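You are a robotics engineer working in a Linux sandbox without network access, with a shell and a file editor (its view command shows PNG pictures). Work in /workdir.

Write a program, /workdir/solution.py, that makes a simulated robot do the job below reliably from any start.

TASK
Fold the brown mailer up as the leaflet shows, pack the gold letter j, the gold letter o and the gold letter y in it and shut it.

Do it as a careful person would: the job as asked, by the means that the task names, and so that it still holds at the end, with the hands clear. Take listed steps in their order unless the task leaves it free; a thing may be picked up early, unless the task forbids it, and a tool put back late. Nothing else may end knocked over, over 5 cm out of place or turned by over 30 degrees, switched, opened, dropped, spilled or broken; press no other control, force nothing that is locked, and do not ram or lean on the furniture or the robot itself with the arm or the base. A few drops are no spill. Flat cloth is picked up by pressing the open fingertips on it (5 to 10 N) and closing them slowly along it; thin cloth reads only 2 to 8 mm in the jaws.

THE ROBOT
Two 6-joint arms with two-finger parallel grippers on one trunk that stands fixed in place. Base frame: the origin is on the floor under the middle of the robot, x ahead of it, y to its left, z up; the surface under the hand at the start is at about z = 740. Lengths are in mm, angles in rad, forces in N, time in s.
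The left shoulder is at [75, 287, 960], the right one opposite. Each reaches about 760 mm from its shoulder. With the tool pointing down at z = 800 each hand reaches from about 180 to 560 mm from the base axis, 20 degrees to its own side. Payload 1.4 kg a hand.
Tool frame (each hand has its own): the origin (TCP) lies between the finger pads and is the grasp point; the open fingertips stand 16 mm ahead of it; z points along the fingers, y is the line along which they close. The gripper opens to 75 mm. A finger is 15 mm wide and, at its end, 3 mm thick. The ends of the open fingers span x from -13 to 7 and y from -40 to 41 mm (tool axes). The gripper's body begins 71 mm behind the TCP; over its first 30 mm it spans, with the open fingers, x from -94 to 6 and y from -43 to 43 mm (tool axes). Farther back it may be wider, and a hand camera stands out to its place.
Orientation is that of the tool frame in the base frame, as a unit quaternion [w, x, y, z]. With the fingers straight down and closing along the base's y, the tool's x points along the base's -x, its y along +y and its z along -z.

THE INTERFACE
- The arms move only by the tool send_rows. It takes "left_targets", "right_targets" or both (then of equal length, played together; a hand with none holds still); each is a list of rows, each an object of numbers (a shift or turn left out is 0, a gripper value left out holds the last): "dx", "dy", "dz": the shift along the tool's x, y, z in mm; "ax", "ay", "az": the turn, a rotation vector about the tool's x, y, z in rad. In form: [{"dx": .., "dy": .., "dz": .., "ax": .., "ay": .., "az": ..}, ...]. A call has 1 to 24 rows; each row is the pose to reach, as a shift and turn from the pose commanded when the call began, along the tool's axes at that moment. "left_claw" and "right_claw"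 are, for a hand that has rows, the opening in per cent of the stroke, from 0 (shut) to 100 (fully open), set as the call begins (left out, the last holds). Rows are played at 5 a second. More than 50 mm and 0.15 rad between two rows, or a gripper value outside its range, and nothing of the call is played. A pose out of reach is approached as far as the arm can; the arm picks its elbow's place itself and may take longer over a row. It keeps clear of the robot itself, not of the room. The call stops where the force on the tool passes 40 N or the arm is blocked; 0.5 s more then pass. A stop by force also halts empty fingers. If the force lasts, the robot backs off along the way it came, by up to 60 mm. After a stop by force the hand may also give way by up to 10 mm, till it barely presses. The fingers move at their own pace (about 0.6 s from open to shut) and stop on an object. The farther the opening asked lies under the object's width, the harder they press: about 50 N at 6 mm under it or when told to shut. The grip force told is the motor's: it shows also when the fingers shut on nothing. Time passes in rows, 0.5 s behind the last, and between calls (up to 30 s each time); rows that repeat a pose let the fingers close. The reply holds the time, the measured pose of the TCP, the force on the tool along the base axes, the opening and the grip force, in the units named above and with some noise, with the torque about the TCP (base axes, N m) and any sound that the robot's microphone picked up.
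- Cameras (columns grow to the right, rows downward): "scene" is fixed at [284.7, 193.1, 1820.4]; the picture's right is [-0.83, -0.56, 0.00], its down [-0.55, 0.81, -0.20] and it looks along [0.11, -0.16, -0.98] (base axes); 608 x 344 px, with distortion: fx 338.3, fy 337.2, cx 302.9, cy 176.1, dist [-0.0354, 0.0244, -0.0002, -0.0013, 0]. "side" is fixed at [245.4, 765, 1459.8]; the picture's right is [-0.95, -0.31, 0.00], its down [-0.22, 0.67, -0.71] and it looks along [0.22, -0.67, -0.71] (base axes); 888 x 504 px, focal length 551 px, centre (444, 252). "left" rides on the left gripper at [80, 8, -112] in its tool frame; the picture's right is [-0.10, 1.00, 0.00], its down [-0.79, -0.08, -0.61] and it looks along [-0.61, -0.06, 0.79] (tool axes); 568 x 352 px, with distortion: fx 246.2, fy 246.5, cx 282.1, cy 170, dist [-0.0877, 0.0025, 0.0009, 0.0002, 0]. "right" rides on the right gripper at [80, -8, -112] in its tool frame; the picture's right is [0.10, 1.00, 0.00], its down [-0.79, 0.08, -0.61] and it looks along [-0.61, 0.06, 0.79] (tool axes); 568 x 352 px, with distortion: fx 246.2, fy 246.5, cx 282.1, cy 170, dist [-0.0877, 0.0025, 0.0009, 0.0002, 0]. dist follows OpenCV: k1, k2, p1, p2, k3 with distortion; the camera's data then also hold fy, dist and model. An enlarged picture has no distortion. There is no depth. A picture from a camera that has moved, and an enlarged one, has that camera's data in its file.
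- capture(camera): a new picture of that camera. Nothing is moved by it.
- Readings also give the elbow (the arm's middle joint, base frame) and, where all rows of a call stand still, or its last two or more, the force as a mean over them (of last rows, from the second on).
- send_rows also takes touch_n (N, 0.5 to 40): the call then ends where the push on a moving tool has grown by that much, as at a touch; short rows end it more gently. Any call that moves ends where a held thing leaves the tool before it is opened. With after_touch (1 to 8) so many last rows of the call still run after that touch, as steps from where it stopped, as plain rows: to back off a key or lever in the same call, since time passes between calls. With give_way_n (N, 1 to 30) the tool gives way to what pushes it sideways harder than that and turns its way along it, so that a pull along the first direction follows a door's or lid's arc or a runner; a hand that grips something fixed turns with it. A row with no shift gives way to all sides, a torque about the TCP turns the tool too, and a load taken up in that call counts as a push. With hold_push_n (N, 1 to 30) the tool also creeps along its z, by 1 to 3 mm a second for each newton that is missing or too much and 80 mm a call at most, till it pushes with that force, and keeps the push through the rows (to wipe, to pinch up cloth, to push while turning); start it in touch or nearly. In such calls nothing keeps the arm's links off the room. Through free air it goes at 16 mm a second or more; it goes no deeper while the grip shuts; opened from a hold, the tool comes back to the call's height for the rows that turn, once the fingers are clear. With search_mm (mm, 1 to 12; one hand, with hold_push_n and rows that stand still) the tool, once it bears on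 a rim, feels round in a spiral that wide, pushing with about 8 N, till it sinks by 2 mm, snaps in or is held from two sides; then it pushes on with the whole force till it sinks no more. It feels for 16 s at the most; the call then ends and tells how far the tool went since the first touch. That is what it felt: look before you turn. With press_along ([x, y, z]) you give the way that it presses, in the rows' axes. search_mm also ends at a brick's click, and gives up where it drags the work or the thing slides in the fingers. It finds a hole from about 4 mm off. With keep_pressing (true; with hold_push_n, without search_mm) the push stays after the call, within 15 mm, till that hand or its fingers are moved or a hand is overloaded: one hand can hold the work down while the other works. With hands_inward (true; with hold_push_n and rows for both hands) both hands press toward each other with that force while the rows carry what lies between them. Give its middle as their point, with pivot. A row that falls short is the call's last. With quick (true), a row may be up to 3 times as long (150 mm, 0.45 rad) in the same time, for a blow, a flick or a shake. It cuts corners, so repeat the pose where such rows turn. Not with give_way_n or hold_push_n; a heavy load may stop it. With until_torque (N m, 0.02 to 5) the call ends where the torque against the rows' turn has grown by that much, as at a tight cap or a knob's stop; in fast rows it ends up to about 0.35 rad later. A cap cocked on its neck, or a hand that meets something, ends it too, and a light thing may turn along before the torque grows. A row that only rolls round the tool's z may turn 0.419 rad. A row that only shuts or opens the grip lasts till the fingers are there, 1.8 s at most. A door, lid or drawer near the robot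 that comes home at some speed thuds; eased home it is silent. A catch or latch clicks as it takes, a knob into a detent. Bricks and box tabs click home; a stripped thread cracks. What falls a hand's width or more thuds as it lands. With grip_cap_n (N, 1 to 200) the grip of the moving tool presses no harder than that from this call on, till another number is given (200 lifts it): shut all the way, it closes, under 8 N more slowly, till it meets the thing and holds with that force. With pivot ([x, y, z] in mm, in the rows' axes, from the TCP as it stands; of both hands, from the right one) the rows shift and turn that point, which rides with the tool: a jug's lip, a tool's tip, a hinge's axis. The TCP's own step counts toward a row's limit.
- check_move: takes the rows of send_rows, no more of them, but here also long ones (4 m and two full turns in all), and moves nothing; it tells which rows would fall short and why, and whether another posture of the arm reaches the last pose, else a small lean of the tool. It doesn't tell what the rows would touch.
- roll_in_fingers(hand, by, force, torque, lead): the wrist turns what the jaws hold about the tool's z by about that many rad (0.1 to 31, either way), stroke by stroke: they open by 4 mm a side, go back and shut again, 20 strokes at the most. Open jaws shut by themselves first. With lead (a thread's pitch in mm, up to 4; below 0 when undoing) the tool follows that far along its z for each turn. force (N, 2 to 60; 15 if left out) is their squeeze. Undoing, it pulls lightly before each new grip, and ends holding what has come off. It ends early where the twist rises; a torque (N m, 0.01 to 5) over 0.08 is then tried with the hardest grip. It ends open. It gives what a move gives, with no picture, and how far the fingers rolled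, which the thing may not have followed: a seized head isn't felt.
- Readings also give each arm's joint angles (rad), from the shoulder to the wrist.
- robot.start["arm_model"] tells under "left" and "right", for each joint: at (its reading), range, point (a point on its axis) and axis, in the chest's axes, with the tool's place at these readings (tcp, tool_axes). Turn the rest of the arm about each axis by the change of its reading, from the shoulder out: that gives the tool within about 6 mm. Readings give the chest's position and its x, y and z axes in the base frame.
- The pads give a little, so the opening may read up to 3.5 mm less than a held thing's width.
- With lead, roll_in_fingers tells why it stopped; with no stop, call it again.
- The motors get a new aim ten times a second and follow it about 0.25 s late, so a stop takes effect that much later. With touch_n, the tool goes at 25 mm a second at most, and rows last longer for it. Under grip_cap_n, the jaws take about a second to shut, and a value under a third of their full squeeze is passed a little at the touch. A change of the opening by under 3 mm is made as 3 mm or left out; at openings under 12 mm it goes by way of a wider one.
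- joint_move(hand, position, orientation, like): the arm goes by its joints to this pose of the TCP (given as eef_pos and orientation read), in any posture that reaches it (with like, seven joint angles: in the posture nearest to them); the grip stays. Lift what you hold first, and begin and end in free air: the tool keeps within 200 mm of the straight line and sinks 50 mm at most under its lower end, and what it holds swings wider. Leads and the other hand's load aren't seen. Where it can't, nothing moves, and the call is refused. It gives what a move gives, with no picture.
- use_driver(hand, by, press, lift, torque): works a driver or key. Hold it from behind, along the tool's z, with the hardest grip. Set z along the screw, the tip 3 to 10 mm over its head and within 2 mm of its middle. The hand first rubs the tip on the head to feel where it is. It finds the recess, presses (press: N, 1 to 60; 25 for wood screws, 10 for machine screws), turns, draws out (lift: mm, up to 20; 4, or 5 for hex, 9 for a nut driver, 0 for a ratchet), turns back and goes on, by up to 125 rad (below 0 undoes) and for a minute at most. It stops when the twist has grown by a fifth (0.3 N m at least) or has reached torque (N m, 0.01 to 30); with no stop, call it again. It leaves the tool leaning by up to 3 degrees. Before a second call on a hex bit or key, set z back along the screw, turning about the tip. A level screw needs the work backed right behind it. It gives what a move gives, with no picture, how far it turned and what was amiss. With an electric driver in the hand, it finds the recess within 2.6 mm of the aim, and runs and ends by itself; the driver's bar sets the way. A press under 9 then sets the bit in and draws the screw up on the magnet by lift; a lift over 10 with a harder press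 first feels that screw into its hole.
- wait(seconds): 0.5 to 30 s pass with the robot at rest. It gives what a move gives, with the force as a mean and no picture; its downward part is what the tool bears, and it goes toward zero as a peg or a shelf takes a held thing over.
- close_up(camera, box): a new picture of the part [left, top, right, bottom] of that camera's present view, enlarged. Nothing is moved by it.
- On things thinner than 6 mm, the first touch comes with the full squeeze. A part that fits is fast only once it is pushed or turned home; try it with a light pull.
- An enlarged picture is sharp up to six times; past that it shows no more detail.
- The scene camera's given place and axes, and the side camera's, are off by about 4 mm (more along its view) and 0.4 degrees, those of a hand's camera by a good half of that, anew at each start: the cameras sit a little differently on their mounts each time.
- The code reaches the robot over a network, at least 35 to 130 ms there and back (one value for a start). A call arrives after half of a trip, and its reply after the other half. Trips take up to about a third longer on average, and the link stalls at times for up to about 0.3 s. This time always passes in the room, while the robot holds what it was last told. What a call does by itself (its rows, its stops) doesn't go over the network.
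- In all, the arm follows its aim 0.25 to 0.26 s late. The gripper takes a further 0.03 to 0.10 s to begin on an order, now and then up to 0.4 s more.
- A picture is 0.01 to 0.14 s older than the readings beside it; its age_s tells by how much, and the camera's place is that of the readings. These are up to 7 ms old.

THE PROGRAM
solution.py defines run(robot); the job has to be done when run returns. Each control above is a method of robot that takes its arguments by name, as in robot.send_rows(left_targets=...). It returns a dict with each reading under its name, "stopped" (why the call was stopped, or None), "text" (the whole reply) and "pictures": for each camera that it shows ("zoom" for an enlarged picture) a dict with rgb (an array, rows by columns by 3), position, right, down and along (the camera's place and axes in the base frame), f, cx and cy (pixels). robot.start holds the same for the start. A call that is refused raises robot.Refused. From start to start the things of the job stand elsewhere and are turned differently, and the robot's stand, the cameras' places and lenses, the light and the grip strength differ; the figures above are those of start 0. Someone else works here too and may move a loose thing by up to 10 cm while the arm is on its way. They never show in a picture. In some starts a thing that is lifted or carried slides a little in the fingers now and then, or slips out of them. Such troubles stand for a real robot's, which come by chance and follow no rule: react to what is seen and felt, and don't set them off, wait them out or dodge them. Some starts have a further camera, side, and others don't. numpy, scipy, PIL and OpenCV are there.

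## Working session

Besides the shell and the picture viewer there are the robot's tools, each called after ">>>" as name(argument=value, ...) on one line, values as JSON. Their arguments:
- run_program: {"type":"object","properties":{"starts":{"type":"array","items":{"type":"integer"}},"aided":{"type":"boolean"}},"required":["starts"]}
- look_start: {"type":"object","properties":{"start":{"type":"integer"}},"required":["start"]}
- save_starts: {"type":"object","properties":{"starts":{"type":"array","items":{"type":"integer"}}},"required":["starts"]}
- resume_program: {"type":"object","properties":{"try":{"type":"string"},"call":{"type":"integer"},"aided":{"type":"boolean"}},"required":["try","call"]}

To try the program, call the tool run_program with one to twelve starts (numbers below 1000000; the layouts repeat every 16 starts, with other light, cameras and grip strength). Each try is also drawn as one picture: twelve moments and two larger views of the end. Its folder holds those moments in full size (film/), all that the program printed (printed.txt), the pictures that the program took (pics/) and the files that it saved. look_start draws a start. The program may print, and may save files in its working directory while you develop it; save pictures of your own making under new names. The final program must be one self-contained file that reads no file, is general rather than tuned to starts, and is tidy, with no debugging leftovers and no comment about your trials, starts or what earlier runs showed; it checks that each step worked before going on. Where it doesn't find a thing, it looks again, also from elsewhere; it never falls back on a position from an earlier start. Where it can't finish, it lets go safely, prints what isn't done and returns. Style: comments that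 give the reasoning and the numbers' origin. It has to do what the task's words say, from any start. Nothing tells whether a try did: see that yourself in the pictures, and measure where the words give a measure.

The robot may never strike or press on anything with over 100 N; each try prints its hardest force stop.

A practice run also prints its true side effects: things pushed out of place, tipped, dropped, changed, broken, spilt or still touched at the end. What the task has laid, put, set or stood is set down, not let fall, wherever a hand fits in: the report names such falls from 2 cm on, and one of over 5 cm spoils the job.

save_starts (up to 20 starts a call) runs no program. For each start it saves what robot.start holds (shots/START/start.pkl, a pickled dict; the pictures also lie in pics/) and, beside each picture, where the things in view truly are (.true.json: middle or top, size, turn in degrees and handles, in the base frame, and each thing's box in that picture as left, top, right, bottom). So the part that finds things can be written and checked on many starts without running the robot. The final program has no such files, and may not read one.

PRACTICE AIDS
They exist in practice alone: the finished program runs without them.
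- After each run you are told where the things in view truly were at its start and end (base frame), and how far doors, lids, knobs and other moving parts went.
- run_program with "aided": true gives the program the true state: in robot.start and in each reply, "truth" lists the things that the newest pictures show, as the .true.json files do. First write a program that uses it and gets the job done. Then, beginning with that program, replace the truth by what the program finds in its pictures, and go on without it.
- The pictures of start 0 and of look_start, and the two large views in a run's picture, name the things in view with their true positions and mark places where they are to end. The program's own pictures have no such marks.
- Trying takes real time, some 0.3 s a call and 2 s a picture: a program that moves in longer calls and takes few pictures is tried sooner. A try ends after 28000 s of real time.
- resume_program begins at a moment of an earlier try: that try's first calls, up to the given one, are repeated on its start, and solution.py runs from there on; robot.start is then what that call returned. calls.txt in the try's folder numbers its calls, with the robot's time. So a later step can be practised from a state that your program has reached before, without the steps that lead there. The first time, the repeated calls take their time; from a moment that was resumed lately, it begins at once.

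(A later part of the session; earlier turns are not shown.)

```bash
cd /workdir/dev; cat k4_arm.py k6_work.py
```

```text
from k3_vision import *  # DEV

# --------------------------------------------------------------------------
# Where a hand truly is.  The motors' readings are off by an offset in each
# joint, a shift and tilt of the arm's root and some sag under the hand's
# weight; the camera also sits a little off on its mount.
# --------------------------------------------------------------------------

#                      joint offsets (rad)                    root (mm, rad)       sag (rad / N m)
ERROR_MEAN = np.r_[0, 0, 0, 0, 0, 0, 0, 0, 0, 0, -0.015, 0.006, 0.011, 0.010, np.zeros(6)]
ERROR_SPREAD = np.r_[0.012, 0.012, 0.03, 0.06, 0.03, 0.04, 15, 5, 4, 0.008, 0.008, 0.005, 0.005, 0.005,
                     2.5, 2.5, 2.5, 0.004, 0.004, 0.004]


def sag_torques(side, q):
    """Gravity's torque (N m) on elbow, wrist pitch and wrist yaw, from rough link masses."""
    points, tool = arm_points(side, q)
    pitch_axis = rz(q[0])[:, 1]
    yaw_axis = rz(q[0]) @ ry(q[1] + q[2] + q[3])[:, 0]
    masses = [((points[1] + points[2]) / 2, 0.85), ((points[2] + points[3]) / 2, 0.46),
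              (apply(tool, [-44, 0, -131]), 0.35), (apply(tool, [-40, 0, -95]), 0.55)]
    return np.array([sum(-9.81e-3 * kg * (axis[0] * (at - joint)[1] - axis[1] * (at - joint)[0])
                         for at, kg in masses[k:])
                     for k, (axis, joint) in enumerate(zip((pitch_axis, pitch_axis, yaw_axis), points[1:]))])


def true_tool(side, errors, read):
    q = inverse(side, read)[0]
    bent = q + errors[:6]
    bent[2:5] += errors[11:14] * sag_torques(side, q)
    root = pose(arm_root(side))
    return root @ twist(np.r_[errors[6:11], 0]) @ inv(root) @ forward(side, bent) @ inv(forward(side, q)) @ read


STIFFNESS = np.array([85.0, 85.0, 80.0, 12.0, 12.0, 11.0])      # N m / rad, from give against felt force


def pressed(side, tool, force, point):
    """The pose to command so that the soft arm, held at tool, pushes with force (N) at point."""
    q = inverse(side, tool)[0]
    here = forward(side, q)
    local = apply(inv(here), point)
    torques = np.array([(apply(forward(side, q + 1e-5 * step), local) - point) @ force / 1e-2 for step in np.eye(6)])
    give = torques / STIFFNESS
    lead = untwist(inv(here) @ forward(side, q + give))
    # An arm that is about 100 mm or 0.3 rad short of its command counts as blocked: at long reach press less.
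    give /= max(1, np.linalg.norm(lead[:3]) / 88, np.linalg.norm(lead[3:]) / 0.26)
    return forward(side, q + give) @ inv(here) @ tool


class Arm:
    def __init__(self, hand, start):
        self.hand, self.side = hand, 1 if hand == "left" else -1
        self.errors = ERROR_MEAN.copy()
        self.sightings = []
        self.adrift = True                 # whether the commanded pose is known only roughly
        self.take(start)
        self.command = self.read.copy()
        self.mount = inv(self.read) @ camera_pose(start["pictures"][hand])

    def take(self, reply):
        self.read = pose(reply[self.hand + "_eef_pos"], from_quaternion(reply[self.hand + "_orientation"]))
        self.force = np.array(reply[self.hand + "_wrist_force"], float)
        self.width = reply[self.hand + "_width"]

    @property
    def tool(self):
        return true_tool(self.side, self.errors, self.read)

    @property
    def aim(self):
        return true_tool(self.side, self.errors, self.command)

    def reading_for(self, tool):
        read = tool
        for _ in range(4):
            read = twist(untwist(tool @ inv(true_tool(self.side, self.errors, read)) @ read))
        return read

    def margin(self, tool):
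        """Room to the nearest limit: of a joint in rad, or of the beam in units of 150 mm."""
        read = self.reading_for(tool)
        return min(inverse(self.side, read)[1], beam_clearance(self.side, read) / 150)

    def swing_path(self, here, there):
        """Poses after here up to there, evenly spaced in the joints, so that none is out of range."""
        start, end = (inverse(self.side, self.reading_for(tool))[0] for tool in (here, there))
        shares = np.linspace(0, 1, int(np.abs(end - start).max() / 0.25) + 2)[1:-1]
        return [true_tool(self.side, self.errors, forward(self.side, start + k * (end - start))) for k in shares] + [there]

    def camera(self, picture, errors=None):
        """True pose of the hand's camera when it took the picture."""
        errors = self.errors if errors is None else errors
        return true_tool(self.side, errors, camera_pose(picture) @ inv(self.mount)) @ self.mount @ twist(errors[14:])

    def add_sighting(self, photo, box, fit):
        """Refit the errors to all views of the mailer so far.  It lies at box; the photo shows it as in fit."""
        scatter = np.diag([0.55, 0.55, 0.45, 0.0015, 0.0015, 0.0015]) ** 2      # play in the joints
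        weight = np.linalg.cholesky(np.linalg.inv(np.linalg.inv(fit.information) + scatter)).T
        self.sightings.append((photo.picture, box, inv(fit.box) @ photo.camera, weight))

        def misfit(x):
            errors = ERROR_MEAN + x * ERROR_SPREAD
            return np.concatenate([x] + [weight @ untwist(seen @ inv(self.camera(picture, errors)) @ box)
                                         for picture, box, seen, weight in self.sightings])

        found = least_squares(misfit, (self.errors - ERROR_MEAN) / ERROR_SPREAD, loss="soft_l1", f_scale=2.5,
                              max_nfev=6)
        self.errors = ERROR_MEAN + found.x * ERROR_SPREAD


FINGERTIP = 16.0                       # ahead of the TCP
DOWN = np.diag([-1.0, 1.0, -1.0])      # fingers down, closing along y, camera toward the robot


def attitude(heading, lean=0.0, bank=0.0):
    """Tool axes from degrees: the heading of the fingers' slanted edge, the fingertips' lean
    toward that heading, and their lean to the left of it."""
    return rz(heading * DEG) @ rx(bank * DEG) @ ry(-lean * DEG) @ DOWN


def tip_at(point, axes, x=0.0, y=0.0):
    """The tool's pose that puts the fingertips' point (x, y in tool axes) at a place."""
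    return pose(np.asarray(point, float) - axes @ [x, y, FINGERTIP], axes)


def hand_points(opening):
    """Points on the hand's edges (tool axes): fingers, slide, motor, and the camera on its stick."""
    points = []
    for z in np.arange(FINGERTIP, -69, -8.4):
        thick = max(3 + 0.152 * (FINGERTIP - z), 6.5 - 0.44 * (z + 7))
        slanted = max(-6 - 1.24 * (FINGERTIP - z), -94)
        points += [[x, s * (opening / 2 + y), z] for x in (slanted, slanted / 2, 7) for y in (0, thick) for s in (1, -1)]
    points += [[x, y, -76] for x in (-94, -44, 6) for y in (-45, 0, 45)]
    points += [[-44 + 32 * np.cos(a), 32 * np.sin(a), z] for a in np.arange(8) * np.pi / 4 for z in (-110, -160, -210)]
    points += [[x, y, z] for x in (20, 36, 53, 70, 86, 102) for y in (-20, 20) for z in (-105, -135)]
    return np.array(points)


def arm_parts(side, read, tool, opening):
    """Sets of points whose hulls cover the links, the fingers with their slide, the motor, and the camera."""
    ball = np.array([unit(v) for v in itertools.product((-1, 0, 1), repeat=3) if any(v)])
    joints = arm_points(side, inverse(side, read)[0])[0]
    hand = hand_points(opening)
    groups = (hand[:, 2] > -80, (hand[:, 2] < -70) & (hand[:, 0] < 10), hand[:, 0] > 10)
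    return ([np.r_[a + 58 * ball, b + 58 * ball] for a, b in zip(joints, joints[1:] + [apply(tool, [-44, 0, -215])])]
            + [(apply(tool, hand[group])[:, None] + 10 * ball).reshape(-1, 3) for group in groups])


def beam_clearance(side, tool):
    """Distance that the robot's own check leaves between the hand and the beam that carries the arms."""
    balls = np.array([[85, 18 * side, -150, 53], [-6, -45, -49, 57], [-6, 45, -49, 57], [-55, 13 * side, -59, 113]])
    at = apply(tool, balls[:, :3])
    return (np.hypot(np.maximum(at[:, 0] - 130, 0), np.maximum(np.abs(at[:, 2] - 825) - 25, 0)) - balls[:, 3]).min()


def wrist_clearance(one, other):
    """Distance to spare before the robot's own check stops the two wrists, 135 mm apart."""
    axis = [[-46, 0, z] for z in (-160, -178, -195)]
    return np.linalg.norm(apply(one, axis)[:, None] - apply(other, axis), axis=2).min() - 135


class Unfinished(Exception):
    """A step did not work and cannot be made good."""


class Setback(Exception):
    """A step went wrong, but may be tried again."""


class Hands:
    """Moves both arms through true poses; keeps the commanded poses that rows count from."""

    def __init__(self, robot):
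        self.robot = robot
        self.left, self.right = Arm("left", robot.start), Arm("right", robot.start)
        self.clicks = 0

    def other(self, arm):
        return self.right if arm is self.left else self.left

    def take(self, reply):
        self.left.take(reply)
        self.right.take(reply)
        self.reply = reply  # DEV
        self.clicks += str(reply.get("heard", "")).count("click")
        if reply["stopped"]:
            self.left.command, self.right.command = self.left.read, self.right.read
        return reply

    def jump(self, arm, tool):
        """By the joints.  Afterwards the commanded pose is known exactly, whatever it was before."""
        read = arm.reading_for(tool)
        arm.command, arm.adrift = read, False
        self.take(self.robot.joint_move(hand=arm.hand, position=read[:3, 3].tolist(),
                                        orientation=to_quaternion(read[:3, :3])))

    def play(self, arm, rows, **options):
        """One call.  Gives the number of rows that are done with."""
        steps = [untwist(inv(arm.command) @ row).tolist() for row in rows]
        options[arm.hand + "_targets"] = [dict(zip(("dx", "dy", "dz", "ax", "ay", "az"), step)) for step in steps]
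        arm.command = rows[-1]
        reply = self.take(self.robot.send_rows(**options))
        short = [float(mm) for mm in re.findall(r"short by ([\d.]+) mm", reply["text"])]
        arm.adrift |= bool(short)
        if max(short, default=0) > 15:
            arm.command = arm.read
            raise Setback(f"a pose was out of the {arm.hand} arm's reach")
        if not reply["stopped"]:
            return len(rows)
        # Card often slips from fingers that only guide it; a grip that matters is checked by its width.
        if "left the tool" not in reply["stopped"]:
            raise Setback(reply["stopped"])
        return int(re.search(r"stopped in row (\d+)", reply["text"]).group(1))

    def move(self, arm, tools, speed, jaws=None, rest=0, **options):
        """Through true poses at speed (mm/s, and 1 rad for 160 mm), with the jaws' opening in mm and
        so many still rows at the end."""
        def spaced(poses):
            rows = []
            for last, goal in zip(poses, poses[1:]):
                step = untwist(inv(last) @ goal)
                count = int(np.ceil(max(1, np.linalg.norm(step[:3]) / min(speed / 5, 45),
                                        np.linalg.norm(step[3:]) / min(speed / 800, 0.135))))
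                rows += [between(last, goal, (k + 1) / count) for k in range(count)]
            return rows

        rows = [arm.reading_for(tool) for tool in spaced([arm.aim] + tools + tools[-1:] * rest)]
        if jaws is not None:
            options[arm.hand + "_claw"] = float(np.clip(jaws / 0.75, 0, 100))
        other = self.other(arm)
        push = other.command
        while rows:
            done = self.play(arm, rows[:24], **options)
            if other.command is not push:      # a stop slackens both arms: they take up their pushes again
                if np.linalg.norm(push[:3, 3] - other.read[:3, 3]) > 10:
                    self.play(other, spaced([other.command, push])[:24])
                push = other.command
                rows[done - 1:done] = spaced([arm.command, rows[done - 1]])
                done -= 1
            rows = rows[done:]
from k5_letters import *  # DEV

U, V = np.array([1.0, 0, 0]), np.array([0, 1.0, 0])


def up(tool, height):
    return shifted(tool, [0, 0, height])


def crease_turn(name, degrees):
    """The motion that turns a panel about its crease, with its parent lying flat."""
    _, point, axis, _ = PANELS[name]
    return hinge(np.array([*point, CARD / 2]), (*axis, 0), degrees * DEG)


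def lid_places(lid, tuck):
    """Poses of the lid and the tuck on the folded box."""
    places = panel_poses({"back": 90, "lid": lid, "tuck": tuck})
    return places["lid"], places["tuck"]


def parking_place(arm):
    return pose([170, 540 * arm.side, 1000], attitude(50 * arm.side))


class Moving:
    """Motions of the hands, given in the mailer's frame."""

    def __init__(self, robot):
        self.robot, self.hands = robot, Hands(robot)
        self.left, self.right = self.hands.left, self.hands.right
        self.box = station(400, 50, 0)     # the middle of the table, till the mailer has been found
        self.angles = {}                   # of the creases that have been folded, in degrees
        self.note = lambda *a, **k: None  # DEV

    def go(self, arm, tools, speed=100.0, jaws=None, **options):
        tools = tools if isinstance(tools, list) else [tools]
        self.hands.move(arm, [self.box @ tool for tool in tools], speed, jaws, **options)

    def where(self, arm):
        return inv(self.box) @ arm.tool

    def bearing(self, arm, tool, newtons, point=None, sideways=(0, 0, 0)):
        """The pose to command so that the hand stays at tool and bears down with that force."""
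        tool = self.box @ tool
        point = apply(tool, [0, 0, FINGERTIP]) if point is None else apply(self.box, point)
        return inv(self.box) @ pressed(arm.side, tool, newtons * self.box[:3, :3] @ (np.array([0, 0, -1]) + sideways), point)

    def clearance(self, arm, tool, opening, load):
        """Distance from the hand at tool to the raised panels and to the other hand."""
        other = self.hands.other(arm)
        points = apply(tool, np.r_[hand_points(opening), load])
        to_hand = cKDTree(apply(self.where(other), hand_points(other.width))).query(points)[0].min() - 6
        return min(card_clearance(points, self.angles), to_hand, points[:, 2].min(),
                   wrist_clearance(tool, self.where(other)) + 10)

    def travel(self, arm, tool, jaws=None, load=np.zeros((0, 3)), speed=220):
        """Through free air, by the first of some ways round that keeps the hand 15 mm off everything,
        or, near the ends, no closer than it is there.  The jaws shut on leaving, or open on arrival."""
        start = inv(self.box) @ arm.aim
        ends = [(end[:3, 3], self.clearance(arm, end, arm.width, load) - 3) for end in (start, tool)]

        def spare(place):
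            wanted = min(15, *(room + 0.15 * np.linalg.norm(place[:3, 3] - at) for at, room in ends))
            return self.clearance(arm, place, arm.width, load) - wanted

        detours = [(0, 0, 0), (0, 0, 40), (0, 80, 0), (0, 0, 90), (0, 100, 50), (-60, 0, 50), (0, 190, 0), (-60, 130, 60),
                   (0, 0, 150), (0, 190, 90), (-60, 260, 40)]
        offsets = [np.multiply(detour, [1, arm.side, 1]) for detour in detours]
        ways = []
        for i, k in sorted(itertools.product(range(len(offsets)), repeat=2), key=sum):
            stops = [self.box @ t for t in (start, shifted(start, offsets[i]), shifted(tool, offsets[k]), tool)]
            if min(arm.margin(stop) for stop in stops[1:3]) < min(0.03, arm.margin(stops[0]), arm.margin(stops[3])):
                continue
            path = stops[:2] + arm.swing_path(*stops[1:3]) + stops[3:]
            ways.append((min(spare(inv(self.box) @ between(a, b, share)) for a, b in zip(path, path[1:])
                             for share in np.linspace(0, 1, int(np.linalg.norm(a[:3, 3] - b[:3, 3]) / 14) + 2)[1:]), path))
            if ways[-1][0] >= 0:
                break
        room, path = max(ways, key=lambda way: way[0])
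        self.note("travel", room=room, a=ends[0][1], b=ends[1][1], tried=len(ways))  # DEV
        shutting = jaws is not None and jaws < arm.width
        self.hands.move(arm, path[1:], speed, **({"jaws": jaws, "grip_cap_n": 200} if shutting else {}))
        if arm.adrift:
            self.hands.jump(arm, path[-1])
        if jaws is not None and not shutting:
            self.go(arm, tool, jaws=jaws, grip_cap_n=200)

    def park(self, *arms):
        """Beside the table, where the scene camera sees past the arm."""
        for arm in arms:
            if gap(arm.aim, parking_place(arm)) > 40:
                self.travel(arm, inv(self.box) @ parking_place(arm))

    def lift_off(self, arm, height=90):
        self.go(arm, [up(self.where(arm), 4), up(self.where(arm), height)], 150)

    def retreat(self):
        """Ease every push, let go, and draw the fingers out along their length."""
        for arm in (self.left, self.right):
            if gap(arm.aim, parking_place(arm)) > 40:
                with contextlib.suppress(Setback):
                    here = self.where(arm)
                    self.go(arm, here, jaws=arm.width + 20 * (arm.width > 1), grip_cap_n=200, rest=2)
                    self.go(arm, self.choose(arm, [backed_off(here, d) for d in (70, 40, 15)], lambda t: [t], 0.03))
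        self.park(self.left, self.right)

    def choose(self, arm, choices, plan, enough=0.15):
        """The first choice whose poses all leave the arm some room, or else the one that leaves most."""
        other = self.hands.other(arm).aim
        best = (-np.inf, None)
        for choice in choices:
            room = min(min(arm.margin(self.box @ tool), wrist_clearance(self.box @ tool, other) / 150)
                       for tool in plan(choice))
            best = max(best, (room, choice), key=lambda entry: entry[0])
            if room > enough:
                break
        return best[1]
```

```bash
cd /workdir/dev; cat k8_fold.py
```

```text
from k7_look import *  # DEV


class Folding(Looking):
    """The folds.  Paths follow the panels' arcs about their creases."""

    def __init__(self, robot):
        super().__init__(robot)
        self.seated = {1: False, -1: False}      # whether a side wall's two tabs have clicked

    def hold_down(self, arm, point, banks=(40, 25, 10)):
        def plan(choice):
            tool = tip_at(point, attitude(0, choice[0], -arm.side * choice[1]), x=5 * np.sign(choice[0]))
            return [up(tool, 70), up(tool, 8), self.bearing(arm, up(tool, 2), 12)]

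        path = plan(self.choose(arm, [(lean, bank) for bank in banks for lean in (10, 22, 34, 0, -12, 44)], plan))
        self.approach(arm, path[0], jaws=0)
        self.go(arm, path[1:])
        self.note("hold")  # DEV

    def straddle(self, name):
        """Lift a panel that lies flat: one fingertip stands on the card at the crease, the other takes the
        panel's end, and the hand turns about the crease."""
        arm, side = self.left, name[1]
        u, length, turn = {"back ear": (90, EAR_END - EAR_V, 52), "front ear": (-82, EAR_END - EAR_V, 52),
                           "inner": (-20 if side == 1 else 0, SIDE_END - INNER_V, 48)}[name[0]]
        crease = abs(PANELS[name][1][1])
        opening = min(length + 4, 75)
        foot = np.array([u, side * (crease + length - opening), CARD])

        def plan(lean):
            axes = attitude(0, lean, -side * np.degrees(CARD / opening))
            tool = tip_at([u, side * (crease + length), 0], axes, x=6 * np.sign(lean), y=side * opening / 2)
            near = [shifted(tool, [0, side * out, z]) for out, z in ((12, 70), (12, 8), (12, -1), (-3, -1))]
            return near + [self.bearing(arm, crease_turn(name, a) @ tool, 20, foot) for a in np.linspace(0, turn, 6)]

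        path = plan(self.choose(arm, (15, 22, 30, 38, 8, 0, -8), plan))
        self.approach(arm, path[0], jaws=opening)
        self.go(arm, path[1])
        self.go(arm, path[2:5], 40)
        self.go(arm, path[4], jaws=0, grip_cap_n=7.5, rest=1)
        self.note("grip")  # DEV
        self.go(arm, path[5:], 70)
        self.note("raised", name)  # DEV
        if arm.width < length / 2:
            raise Setback("a panel's end slipped from the finger")
        self.go(arm, path[-1], jaws=75, grip_cap_n=200, rest=1)
        self.go(arm, [up(self.where(arm), 8), up(self.where(arm), 30)])
        self.travel(arm, up(path[0], 15))
        self.angles[name] = 20
        self.note("free", name)  # DEV

    def fold_ear(self, arm, name):
        side = name[1]
        u = 88 if name[0] == "back ear" else -84

        def plan(choice):
            lean, bank, end_bank = choice

            def finger(angle, radius, below, up_finger=0):
                axes = attitude(0, lean, -side * np.interp(angle, (60, 130), (bank, end_bank)))
                point = apply(crease_turn(name, angle), [u, side * (EAR_V + radius), CARD / 2 - below])
                return tip_at(point + up_finger * axes[:, 2], axes)

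            scoop = [finger(a, EAR_END - EAR_V, 0, 12) for a in (18, 27, 36, 45, 55)]
            beside = shifted(scoop[0], [0, side * 18, 0])
            return ([up(beside, 70), beside] + scoop
                    + [finger(a, 45, 4.5) for a in (75, 100, 120, 140, 160, 172, 183, 160, 135, 110, 85, 70)]
                    + [up(finger(70, 52, 4.5), 50)])

        path = plan(self.choose(arm, [(lean, *banks) for banks in ((22, 0), (12, -10), (40, 40))
                                      for lean in (15, 25, 35, 5, -5)], plan))
        self.approach(arm, path[0], jaws=0)
        self.go(arm, path[1:7], 70)
        self.note("scooped", name)  # DEV
        self.go(arm, path[7:14], 80, rest=1)
        self.note("over", name)  # DEV
        self.go(arm, path[14:], 100)
        self.angles[name] = 89
        self.note("free", name)  # DEV

    def ear_grip(self, name, wall_angle, lean, reach=(44, 48)):
        """Tool pose with the jaws on a standing ear."""
        wall = PANELS[name][0]
        u = WALL_U + reach[0]
        point = apply(crease_turn(wall, wall_angle), [u if wall == "back" else -u, name[1] * EAR_V, reach[1]])
        return pose(point, attitude(0, lean))

    def slide(self, arm, tool, goal):
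        """Carry the mailer over the table, gripped at tool, until its frame is at goal."""
        start = self.box
        self.hands.move(arm, [between(start, goal, k) @ tool for k in np.linspace(0, 1, 6)[1:]], 70, rest=1)
        self.box = goal

    def pinch(self, arm, tool, above):
        self.approach(arm, above, jaws=34)
        self.go(arm, tool, 100)
        self.go(arm, tool, jaws=0, grip_cap_n=25, rest=1)
        self.note("pinch")  # DEV
        if arm.width < 1:
            raise Setback("the fingers missed the ear")

    def let_go(self, arm, height=75):
        self.go(arm, self.where(arm), jaws=30, grip_cap_n=200)
        self.lift_off(arm, height)

    def raise_wall(self, wall, enough):
        """Pinch the wall's left ear and turn the hand with it about the crease.  The wrist has 50 to 60 degrees
        for that; each stroke leaves the wall higher, and the last one keeps hold of it."""
        arm, way = self.left, 1 if wall == "back" else -1
        for stroke in range(6):
            start = self.angles.get(wall, 0)

            def plan(choice):
                lean, turn = choice
                grip = self.ear_grip((wall + " ear", 1), start, lean, (54, 34))
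                above = pose(grip[:3, 3] + [0, 0, 50], attitude(0, lean + 8 * way))
                return [above] + [crease_turn(wall, a) @ grip for a in np.linspace(0, turn, 6)]

            def last_lean(angle):
                return np.interp(angle, (50, 90), (48, 56) if wall == "back" else (-44, -26))

            choices = [(last_lean(start + turn) - way * (turn + spare), turn)
                       for turn in np.arange(min(93 - start, 72), 20, -3) for spare in (0, 4, 8, 12)]
            lean, turn = self.choose(arm, choices, plan, 0.05)
            path = plan((lean, turn))
            self.pinch(arm, path[1], path[0])
            self.go(arm, path[2:], 60, rest=1)
            if arm.width < 1:
                raise Setback("the ear slipped from the fingers")
            top = self.angles[wall] = start + turn
            self.note("wall %d+%d lean %d" % (start, turn, lean), "box", wall, "lid", (wall + " ear", 1))  # DEV
            if top >= enough:
                return
            rest = self.angles[wall] = 0.6 * (top - 15) - (7 if wall == "back" else 0)
            self.go(arm, [crease_turn(wall, a - start) @ path[1] for a in np.linspace(top, rest, 5)], 70)
            self.let_go(arm, 50)
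        raise Setback(f"the {wall} wall could not be raised")

    def flap_point(self, side, angles, along, below):
        """A point on the side flap's inner wall, at a distance along it from its crease."""
        place = panel_poses(dict(zip((("outer", side), ("rim", side), ("inner", side)), angles)))["inner", side]
        return apply(place, [0, side * (INNER_V + along), CARD / 2 - below])

    def raise_flap(self, arm, peak):
        side = arm.side
        rest = 0.6 * (peak - 15) - 2

        def plan(lean):
            def finger(angles, along, below, up_finger=0):
                axes = attitude(0, lean, -side * 42)
                return tip_at(self.flap_point(side, angles, along, below) + up_finger * axes[:, 2], axes)

            scoop = [finger(a, 70, 0, 14) for a in ((0, 0, 15), (3, 1, 20), (10, 4, 24), (20, 8, 28))]
            beside = shifted(scoop[0], [0, side * 28, 0])
            push = [finger((a, 5 + a / 8, 27 + a / 10), 48, 4.5) for a in np.linspace(35, peak, 4)]
            back = [finger(a, 48, 4.5) for a in ((peak - 20, 10, 28), (rest + 3, 4, 22), (rest - 8, 0, 18))]
            return [up(beside, 70), beside] + scoop + push + back + [shifted(back[-1], [0, side * 45, 20]),
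                                                                     shifted(back[-1], [0, side * 45, 80])]

        path = plan(self.choose(arm, (10, 20, 30, 0), plan))
        self.approach(arm, path[0], jaws=0)
        self.go(arm, path[1:6], 70)
        self.note("scooped", *[(n, side) for n in ("outer", "rim", "inner")])  # DEV
        self.go(arm, path[6:10], 90)
        self.note("flap up", "box", *[(n, side) for n in ("outer", "rim", "inner")])  # DEV
        self.go(arm, path[10:], 120)
        self.angles.update({("outer", side): rest, ("rim", side): 1, ("inner", side): 22})
        self.note("free", *[(n, side) for n in ("outer", "rim", "inner")])  # DEV

    def prop_walls(self):
        """The left hand raises each wall in turn; the right hand's fingers take it over, lying across its ear."""
        holder, helper = self.right, self.left
        axes = attitude(-90, -38)
        edge = np.array([-27, 0, -1])

        def finger(angle, tilt, newtons):
            spot = apply(crease_turn("front", angle), [-WALL_U - 70.9, -EAR_V, 27])
            tool = hinge(spot, V, -tilt * DEG) @ pose(spot - axes @ (edge + [0, -35.5, 0]), axes)
            return self.bearing(holder, tool, newtons, spot + [0 if tilt else 35, 0, 0])

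        self.raise_wall("front", 74)
        angle = self.angles["front"]
        self.travel(holder, up(finger(angle, 10, 0), 45), jaws=66)
        self.go(holder, [up(finger(angle, 10, 0), 10), finger(angle, 10, 7)], 50, rest=1)
        self.note("front held", "box", "front", ("front ear", -1))  # DEV
        self.let_go(helper, 50)
        self.go(holder, [finger(a, 10, 9) for a in np.linspace(angle, 92, 4)], 40, rest=1)
        self.angles["front"] = 90
        self.note("front up", "box", "front", ("front ear", -1))  # DEV
        self.raise_wall("back", 86)
        self.go(holder, finger(92, 0, 16), 30, rest=1)
        for _ in range(2):
            self.note("both held", "box", "front", "back", ("front ear", -1), ("back ear", -1))  # DEV
            here = self.where(holder)
            self.go(holder, self.bearing(holder, here, 16, apply(here, edge)), 30, rest=1)
        self.let_go(helper, 100)
        self.angles["back"] = 90
        self.go(helper, shifted(self.where(helper), [0, 110, 15]), 150)
        self.note("helper off", "box", "front", "back", "lid", ("front ear", 1), ("back ear", 1))  # DEV

    def wall_grip(self, side, bank=0.0):
        """Tool pose with the jaws deep over a side wall; a positive bank has the fingertips outward."""
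        return tip_at([-18, side * 95, 22], attitude(0, 16, side * bank))

    def roll_flap(self, arm, side):
        names = [(n, side) for n in ("outer", "rim", "inner")]

        def hand(angles, along, opening, bank, down=0.0, inward=0.0):
            spot = self.flap_point(side, angles, along, 1.5) - 22 * U
            tool = tip_at(spot, attitude(0, 16, -side * bank), y=-side * (opening / 2 + 1.5))
            return self.bearing(arm, tool, 1, spot, [0, -side * inward, 1 - down])

        rise = [hand((a, 2, 21), np.interp(a, (20, 50), (55, 19)), 34, 26)
                for a in np.linspace(self.angles["outer", side] - 6, 86, 6)]
        start = shifted(rise[0], [0, side * 25, 0])
        self.approach(arm, up(start, 100), jaws=34)
        self.go(arm, [start] + rise, 80)
        self.note("up", "box", *names)  # DEV
        for angles, newtons in (((90, 8, 28), 3), ((90, 15, 35), 6), ((90, 25, 41), 8), ((90, 40, 42), 8), ((90, 55, 42), 8)):
            total = (angles[1] + angles[2]) * DEG
            self.angles.update(dict(zip(names, angles)))
            self.go(arm, hand(angles, 18, 34, 26, newtons * np.sin(total), newtons * np.cos(total)), 50, rest=2)
            self.note("roll", *names)  # DEV
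        for rim, inner, along, bank, down in ((70, 43, 19, 24, 8), (88, 44, 22, 16, 8), (85, 55, 40, 8, 1), (80, 72, 62, 0, 0)):
            lead = self.flap_point(side, (90, rim, inner), along, 1.5)
            opening = (SIDE_V + 1 - side * lead[1]) / np.cos(bank * DEG)
            self.angles.update(dict(zip(names, (90, rim, inner))))
            self.go(arm, hand((90, rim, inner), along, opening, bank, down), 50, jaws=opening, rest=1)
            self.note("fold", *names)  # DEV
        self.go(arm, up(self.wall_grip(side), -5), jaws=0, grip_cap_n=25, rest=3)
        self.note("shut", "box", *names)  # DEV

    def seat_tabs(self, arm, side, clicks):
        """Rolling the clamped hand shears the inner wall down along the outer one, a millimetre a stroke."""
        for stroke in range(7):
            if stroke:
                self.go(arm, self.where(arm), jaws=arm.width + 8, grip_cap_n=200, rest=1)
            self.go(arm, self.wall_grip(side, -4), 60, rest=1)
            self.go(arm, self.wall_grip(side, -4), jaws=0, grip_cap_n=200, rest=3)
            self.go(arm, [self.bearing(arm, self.wall_grip(side, bank), 10) for bank in (0, 4, 8, 12)], 25, rest=2)
            self.note("rolled", "box", *[(n, side) for n in ("outer", "rim", "inner")])  # DEV
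            self.go(arm, self.where(arm), 40)
            if self.hands.clicks - clicks >= 2:
                self.angles.update({(name, side): 90 for name in ("outer", "rim", "inner")})
                return
        raise Setback("the tabs did not click")

    def roll_in(self, arm):
        clicks = self.hands.clicks
        self.roll_flap(arm, arm.side)
        self.seat_tabs(arm, arm.side, clicks)
        self.seated[arm.side] = True
        self.leave_wall(arm)

    def hold_wall(self, goal):
        """The left hand takes the mailer by its finished wall and slides it to goal."""
        grip = self.wall_grip(1)
        self.approach(self.left, up(grip, 90), jaws=34)
        self.go(self.left, grip, rest=1)
        self.go(self.left, grip, jaws=0, grip_cap_n=40, rest=2)
        self.note("wall held", "box")  # DEV
        if not 5 < self.left.width < 15:
            raise Setback("the fingers missed the wall")
        self.look()
        self.slide(self.left, self.where(self.left), goal)

    def leave_wall(self, arm):
        self.go(arm, self.where(arm), jaws=26, grip_cap_n=200, rest=1)
        self.go(arm, self.wall_grip(arm.side), 50)
        self.go(arm, up(self.wall_grip(arm.side), 90), 150)

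    def lid_path(self, side):
        """From before the upright lid, past the tuck's side edge, to where the jaws lie on the lid itself."""
        return [tip_at([u, side * v, z], attitude(-side * 90, lean, side * bank))
                for u, v, z, lean, bank in ((5, 128, 215, 42, 12), (WALL_U, 108, 212, 42, 8), (WALL_U, 70, 198, 45, 3),
                                            (WALL_U, 52, 181, 45, 0))]

    def hold_lid(self, arm):
        path = self.lid_path(arm.side)
        self.approach(arm, path[0], jaws=44)
        self.go(arm, path[1:], 120)
        self.go(arm, path[-1], jaws=0, grip_cap_n=40, rest=2)
        self.note("lid held", "box", "lid", "tuck")  # DEV
        if arm.width < 1:
            raise Setback("the fingers missed the lid")

    def release_lid(self, arm):
        self.go(arm, self.where(arm), jaws=44, grip_cap_n=200, rest=1)
        self.go(arm, self.lid_path(arm.side)[::-1], 150)

    def fold_wing(self, arm):
        side = arm.side

        def plan(bank):
            def finger(angle, gap=0.0):
                axes = attitude(0, np.interp(angle, (0, 80, 165), (0, 12, 56)), -side * bank)
                place = panel_poses({"back": 90, ("wing", side): angle})["wing", side]
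                normal = -place[:3, 2]
                spot = apply(place, [LID_U + 68, side * (WING_V + 44), -gap])
                return tip_at(spot + normal * (np.abs(normal @ axes[:, :2]) @ [6.5, 3]), axes)

            behind = finger(0, 14)
            return ([shifted(finger(60), [35, side * 90, 20]), shifted(behind, [0, side * 45, 10]), behind]
                    + [finger(a) for a in (0, 20, 40, 60, 80, 100, 120, 140, 160, 176)] + [finger(176, -9)]
                    + [finger(a) for a in (160, 140, 120, 100, 80)] + [shifted(finger(80), [-10, side * 70, 15])])

        path = plan(self.choose(arm, (45, 55, 35, 25), plan))
        self.approach(arm, path[0], jaws=0)
        self.go(arm, path[1:4], 120)
        self.go(arm, path[4:8], 80)
        self.note("wing 80", "box", "lid", ("wing", side))  # DEV
        self.go(arm, path[8:14], 80, rest=1)
        self.note("wing over", "box", "lid", ("wing", side))  # DEV
        self.go(arm, path[14:], 100)
        self.angles["wing", side] = 89
        self.note("free", "box", "lid", ("wing", side))  # DEV

    def crease_tuck(self, arm):
        grip = tip_at([WALL_U, arm.side * 58, 233], attitude(-arm.side * 90, 70))

        def turned(lid, tuck, newtons):
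            place = lid_places(lid, tuck)[1]
            return self.bearing(arm, place @ inv(lid_places(0, 0)[1]) @ grip, newtons, apply(place, [TUCK_U, 0, 0]))

        self.go(arm, self.where(arm), jaws=24, grip_cap_n=200, rest=1)
        self.go(arm, grip)
        self.go(arm, grip, jaws=0, grip_cap_n=40, rest=2)
        self.go(arm, [turned(-4 * k, 102 * k, 6) for k in np.linspace(0, 1, 9)], 80, rest=1)
        self.note("tuck", "box", "lid", "tuck")  # DEV
        self.angles["tuck"] = 46
        self.go(arm, [turned(-3, 85, 5), turned(-2, 65, 4), turned(0, 46, 0)], 90, rest=1)
        self.go(arm, self.where(arm), jaws=30, grip_cap_n=200, rest=1)
        self.go(arm, shifted(self.where(arm), [0, arm.side * 60, 10]), 100)
        self.note("free", "box", "lid", "tuck")  # DEV

    def follow(self, arm, steps, speed=50.0, slack=np.zeros(3)):
        """steps: (tool, force on the work, its point, jaws).  What the hand falls short by is added to the next
        step, since the joints' friction and the card's stiffness are known only roughly."""
        for tool, force, point, jaws in steps:
            self.go(arm, shifted(self.bearing(arm, tool, 1, point, force + np.array([0, 0, 1])), slack), speed, jaws, rest=1)
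            slack = np.clip(slack + 0.8 * (tool[:3, 3] - self.where(arm)[:3, 3]), -14, 14)
            if jaws: self.note("follow %s" % slack.round(), "box", "lid", "tuck")  # DEV
        return slack

    def reach(self, arm, tools):
        self.follow(arm, [(tool, np.zeros(3), None, None) for tool in tools], 90)

    def shut_lid(self, arm):
        def contacts(lid, tuck):
            on_lid, on_tuck = lid_places(lid, tuck)
            return apply(on_lid, [TUCK_U - 36, 0, 0]), apply(on_tuck, [TUCK_U + 42, 0, 0])

        def finger(spot, front, opening, tilt, newtons, slant):
            """The front (+1) or the rear (-1) fingertip at a spot."""
            tool = tip_at(spot, attitude(-arm.side * 90, 18, arm.side * tilt), x=7, y=-front * arm.side * opening / 2)
            return tool, newtons * np.array([np.sin(slant * DEG), 0, -np.cos(slant * DEG)]), spot, opening

        def astride(lid):
            rear, front = contacts(lid, 117)
            return finger(front, 1, np.linalg.norm(rear - front), np.degrees(np.arctan2(*(rear - front)[[2, 0]])), 4, 0)

        start = finger(contacts(0, self.angles["tuck"])[1], 1, 56, 14, 0, 0)[0]
        self.approach(arm, shifted(start, [-20, arm.side * 110, 18]), jaws=56)
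        self.go(arm, up(start, 18))
        slack = self.follow(arm, [(up(start, 8), np.zeros(3), None, None)])
        slack = self.follow(arm, [finger(contacts(lid, tuck)[1], 1, 56, *rest) for lid, tuck, *rest in (
            (3, 60, 14, 1.5, 0), (9, 76, 10, 3, 3), (12, 92, 4, 4.5, 10), (12, 106, -3, 5, 14), (12, 115, -9, 5, 16))], slack=slack)
        slack = self.follow(arm, [astride(lid) for lid in (13, 24, 36, 48, 57, 63, 67, 67)], slack=slack)
        self.angles.update(lid=67, tuck=105)
        self.follow(arm, [finger(contacts(lid, 0)[0], -1, opening, tilt, newtons, lid - 85) for lid, opening, tilt, newtons in (
            (68, 49, 25, 4), (70, 70, 6, 5), (78, 70, 0, 6), (86, 70, 0, 7), (90, 70, 0, 14))], slack=slack)
        self.go(arm, [self.where(arm), up(self.where(arm), 15)], 25)
        self.lift_off(arm, 70)
        self.note("off", "box", "lid", "tuck")  # DEV
```

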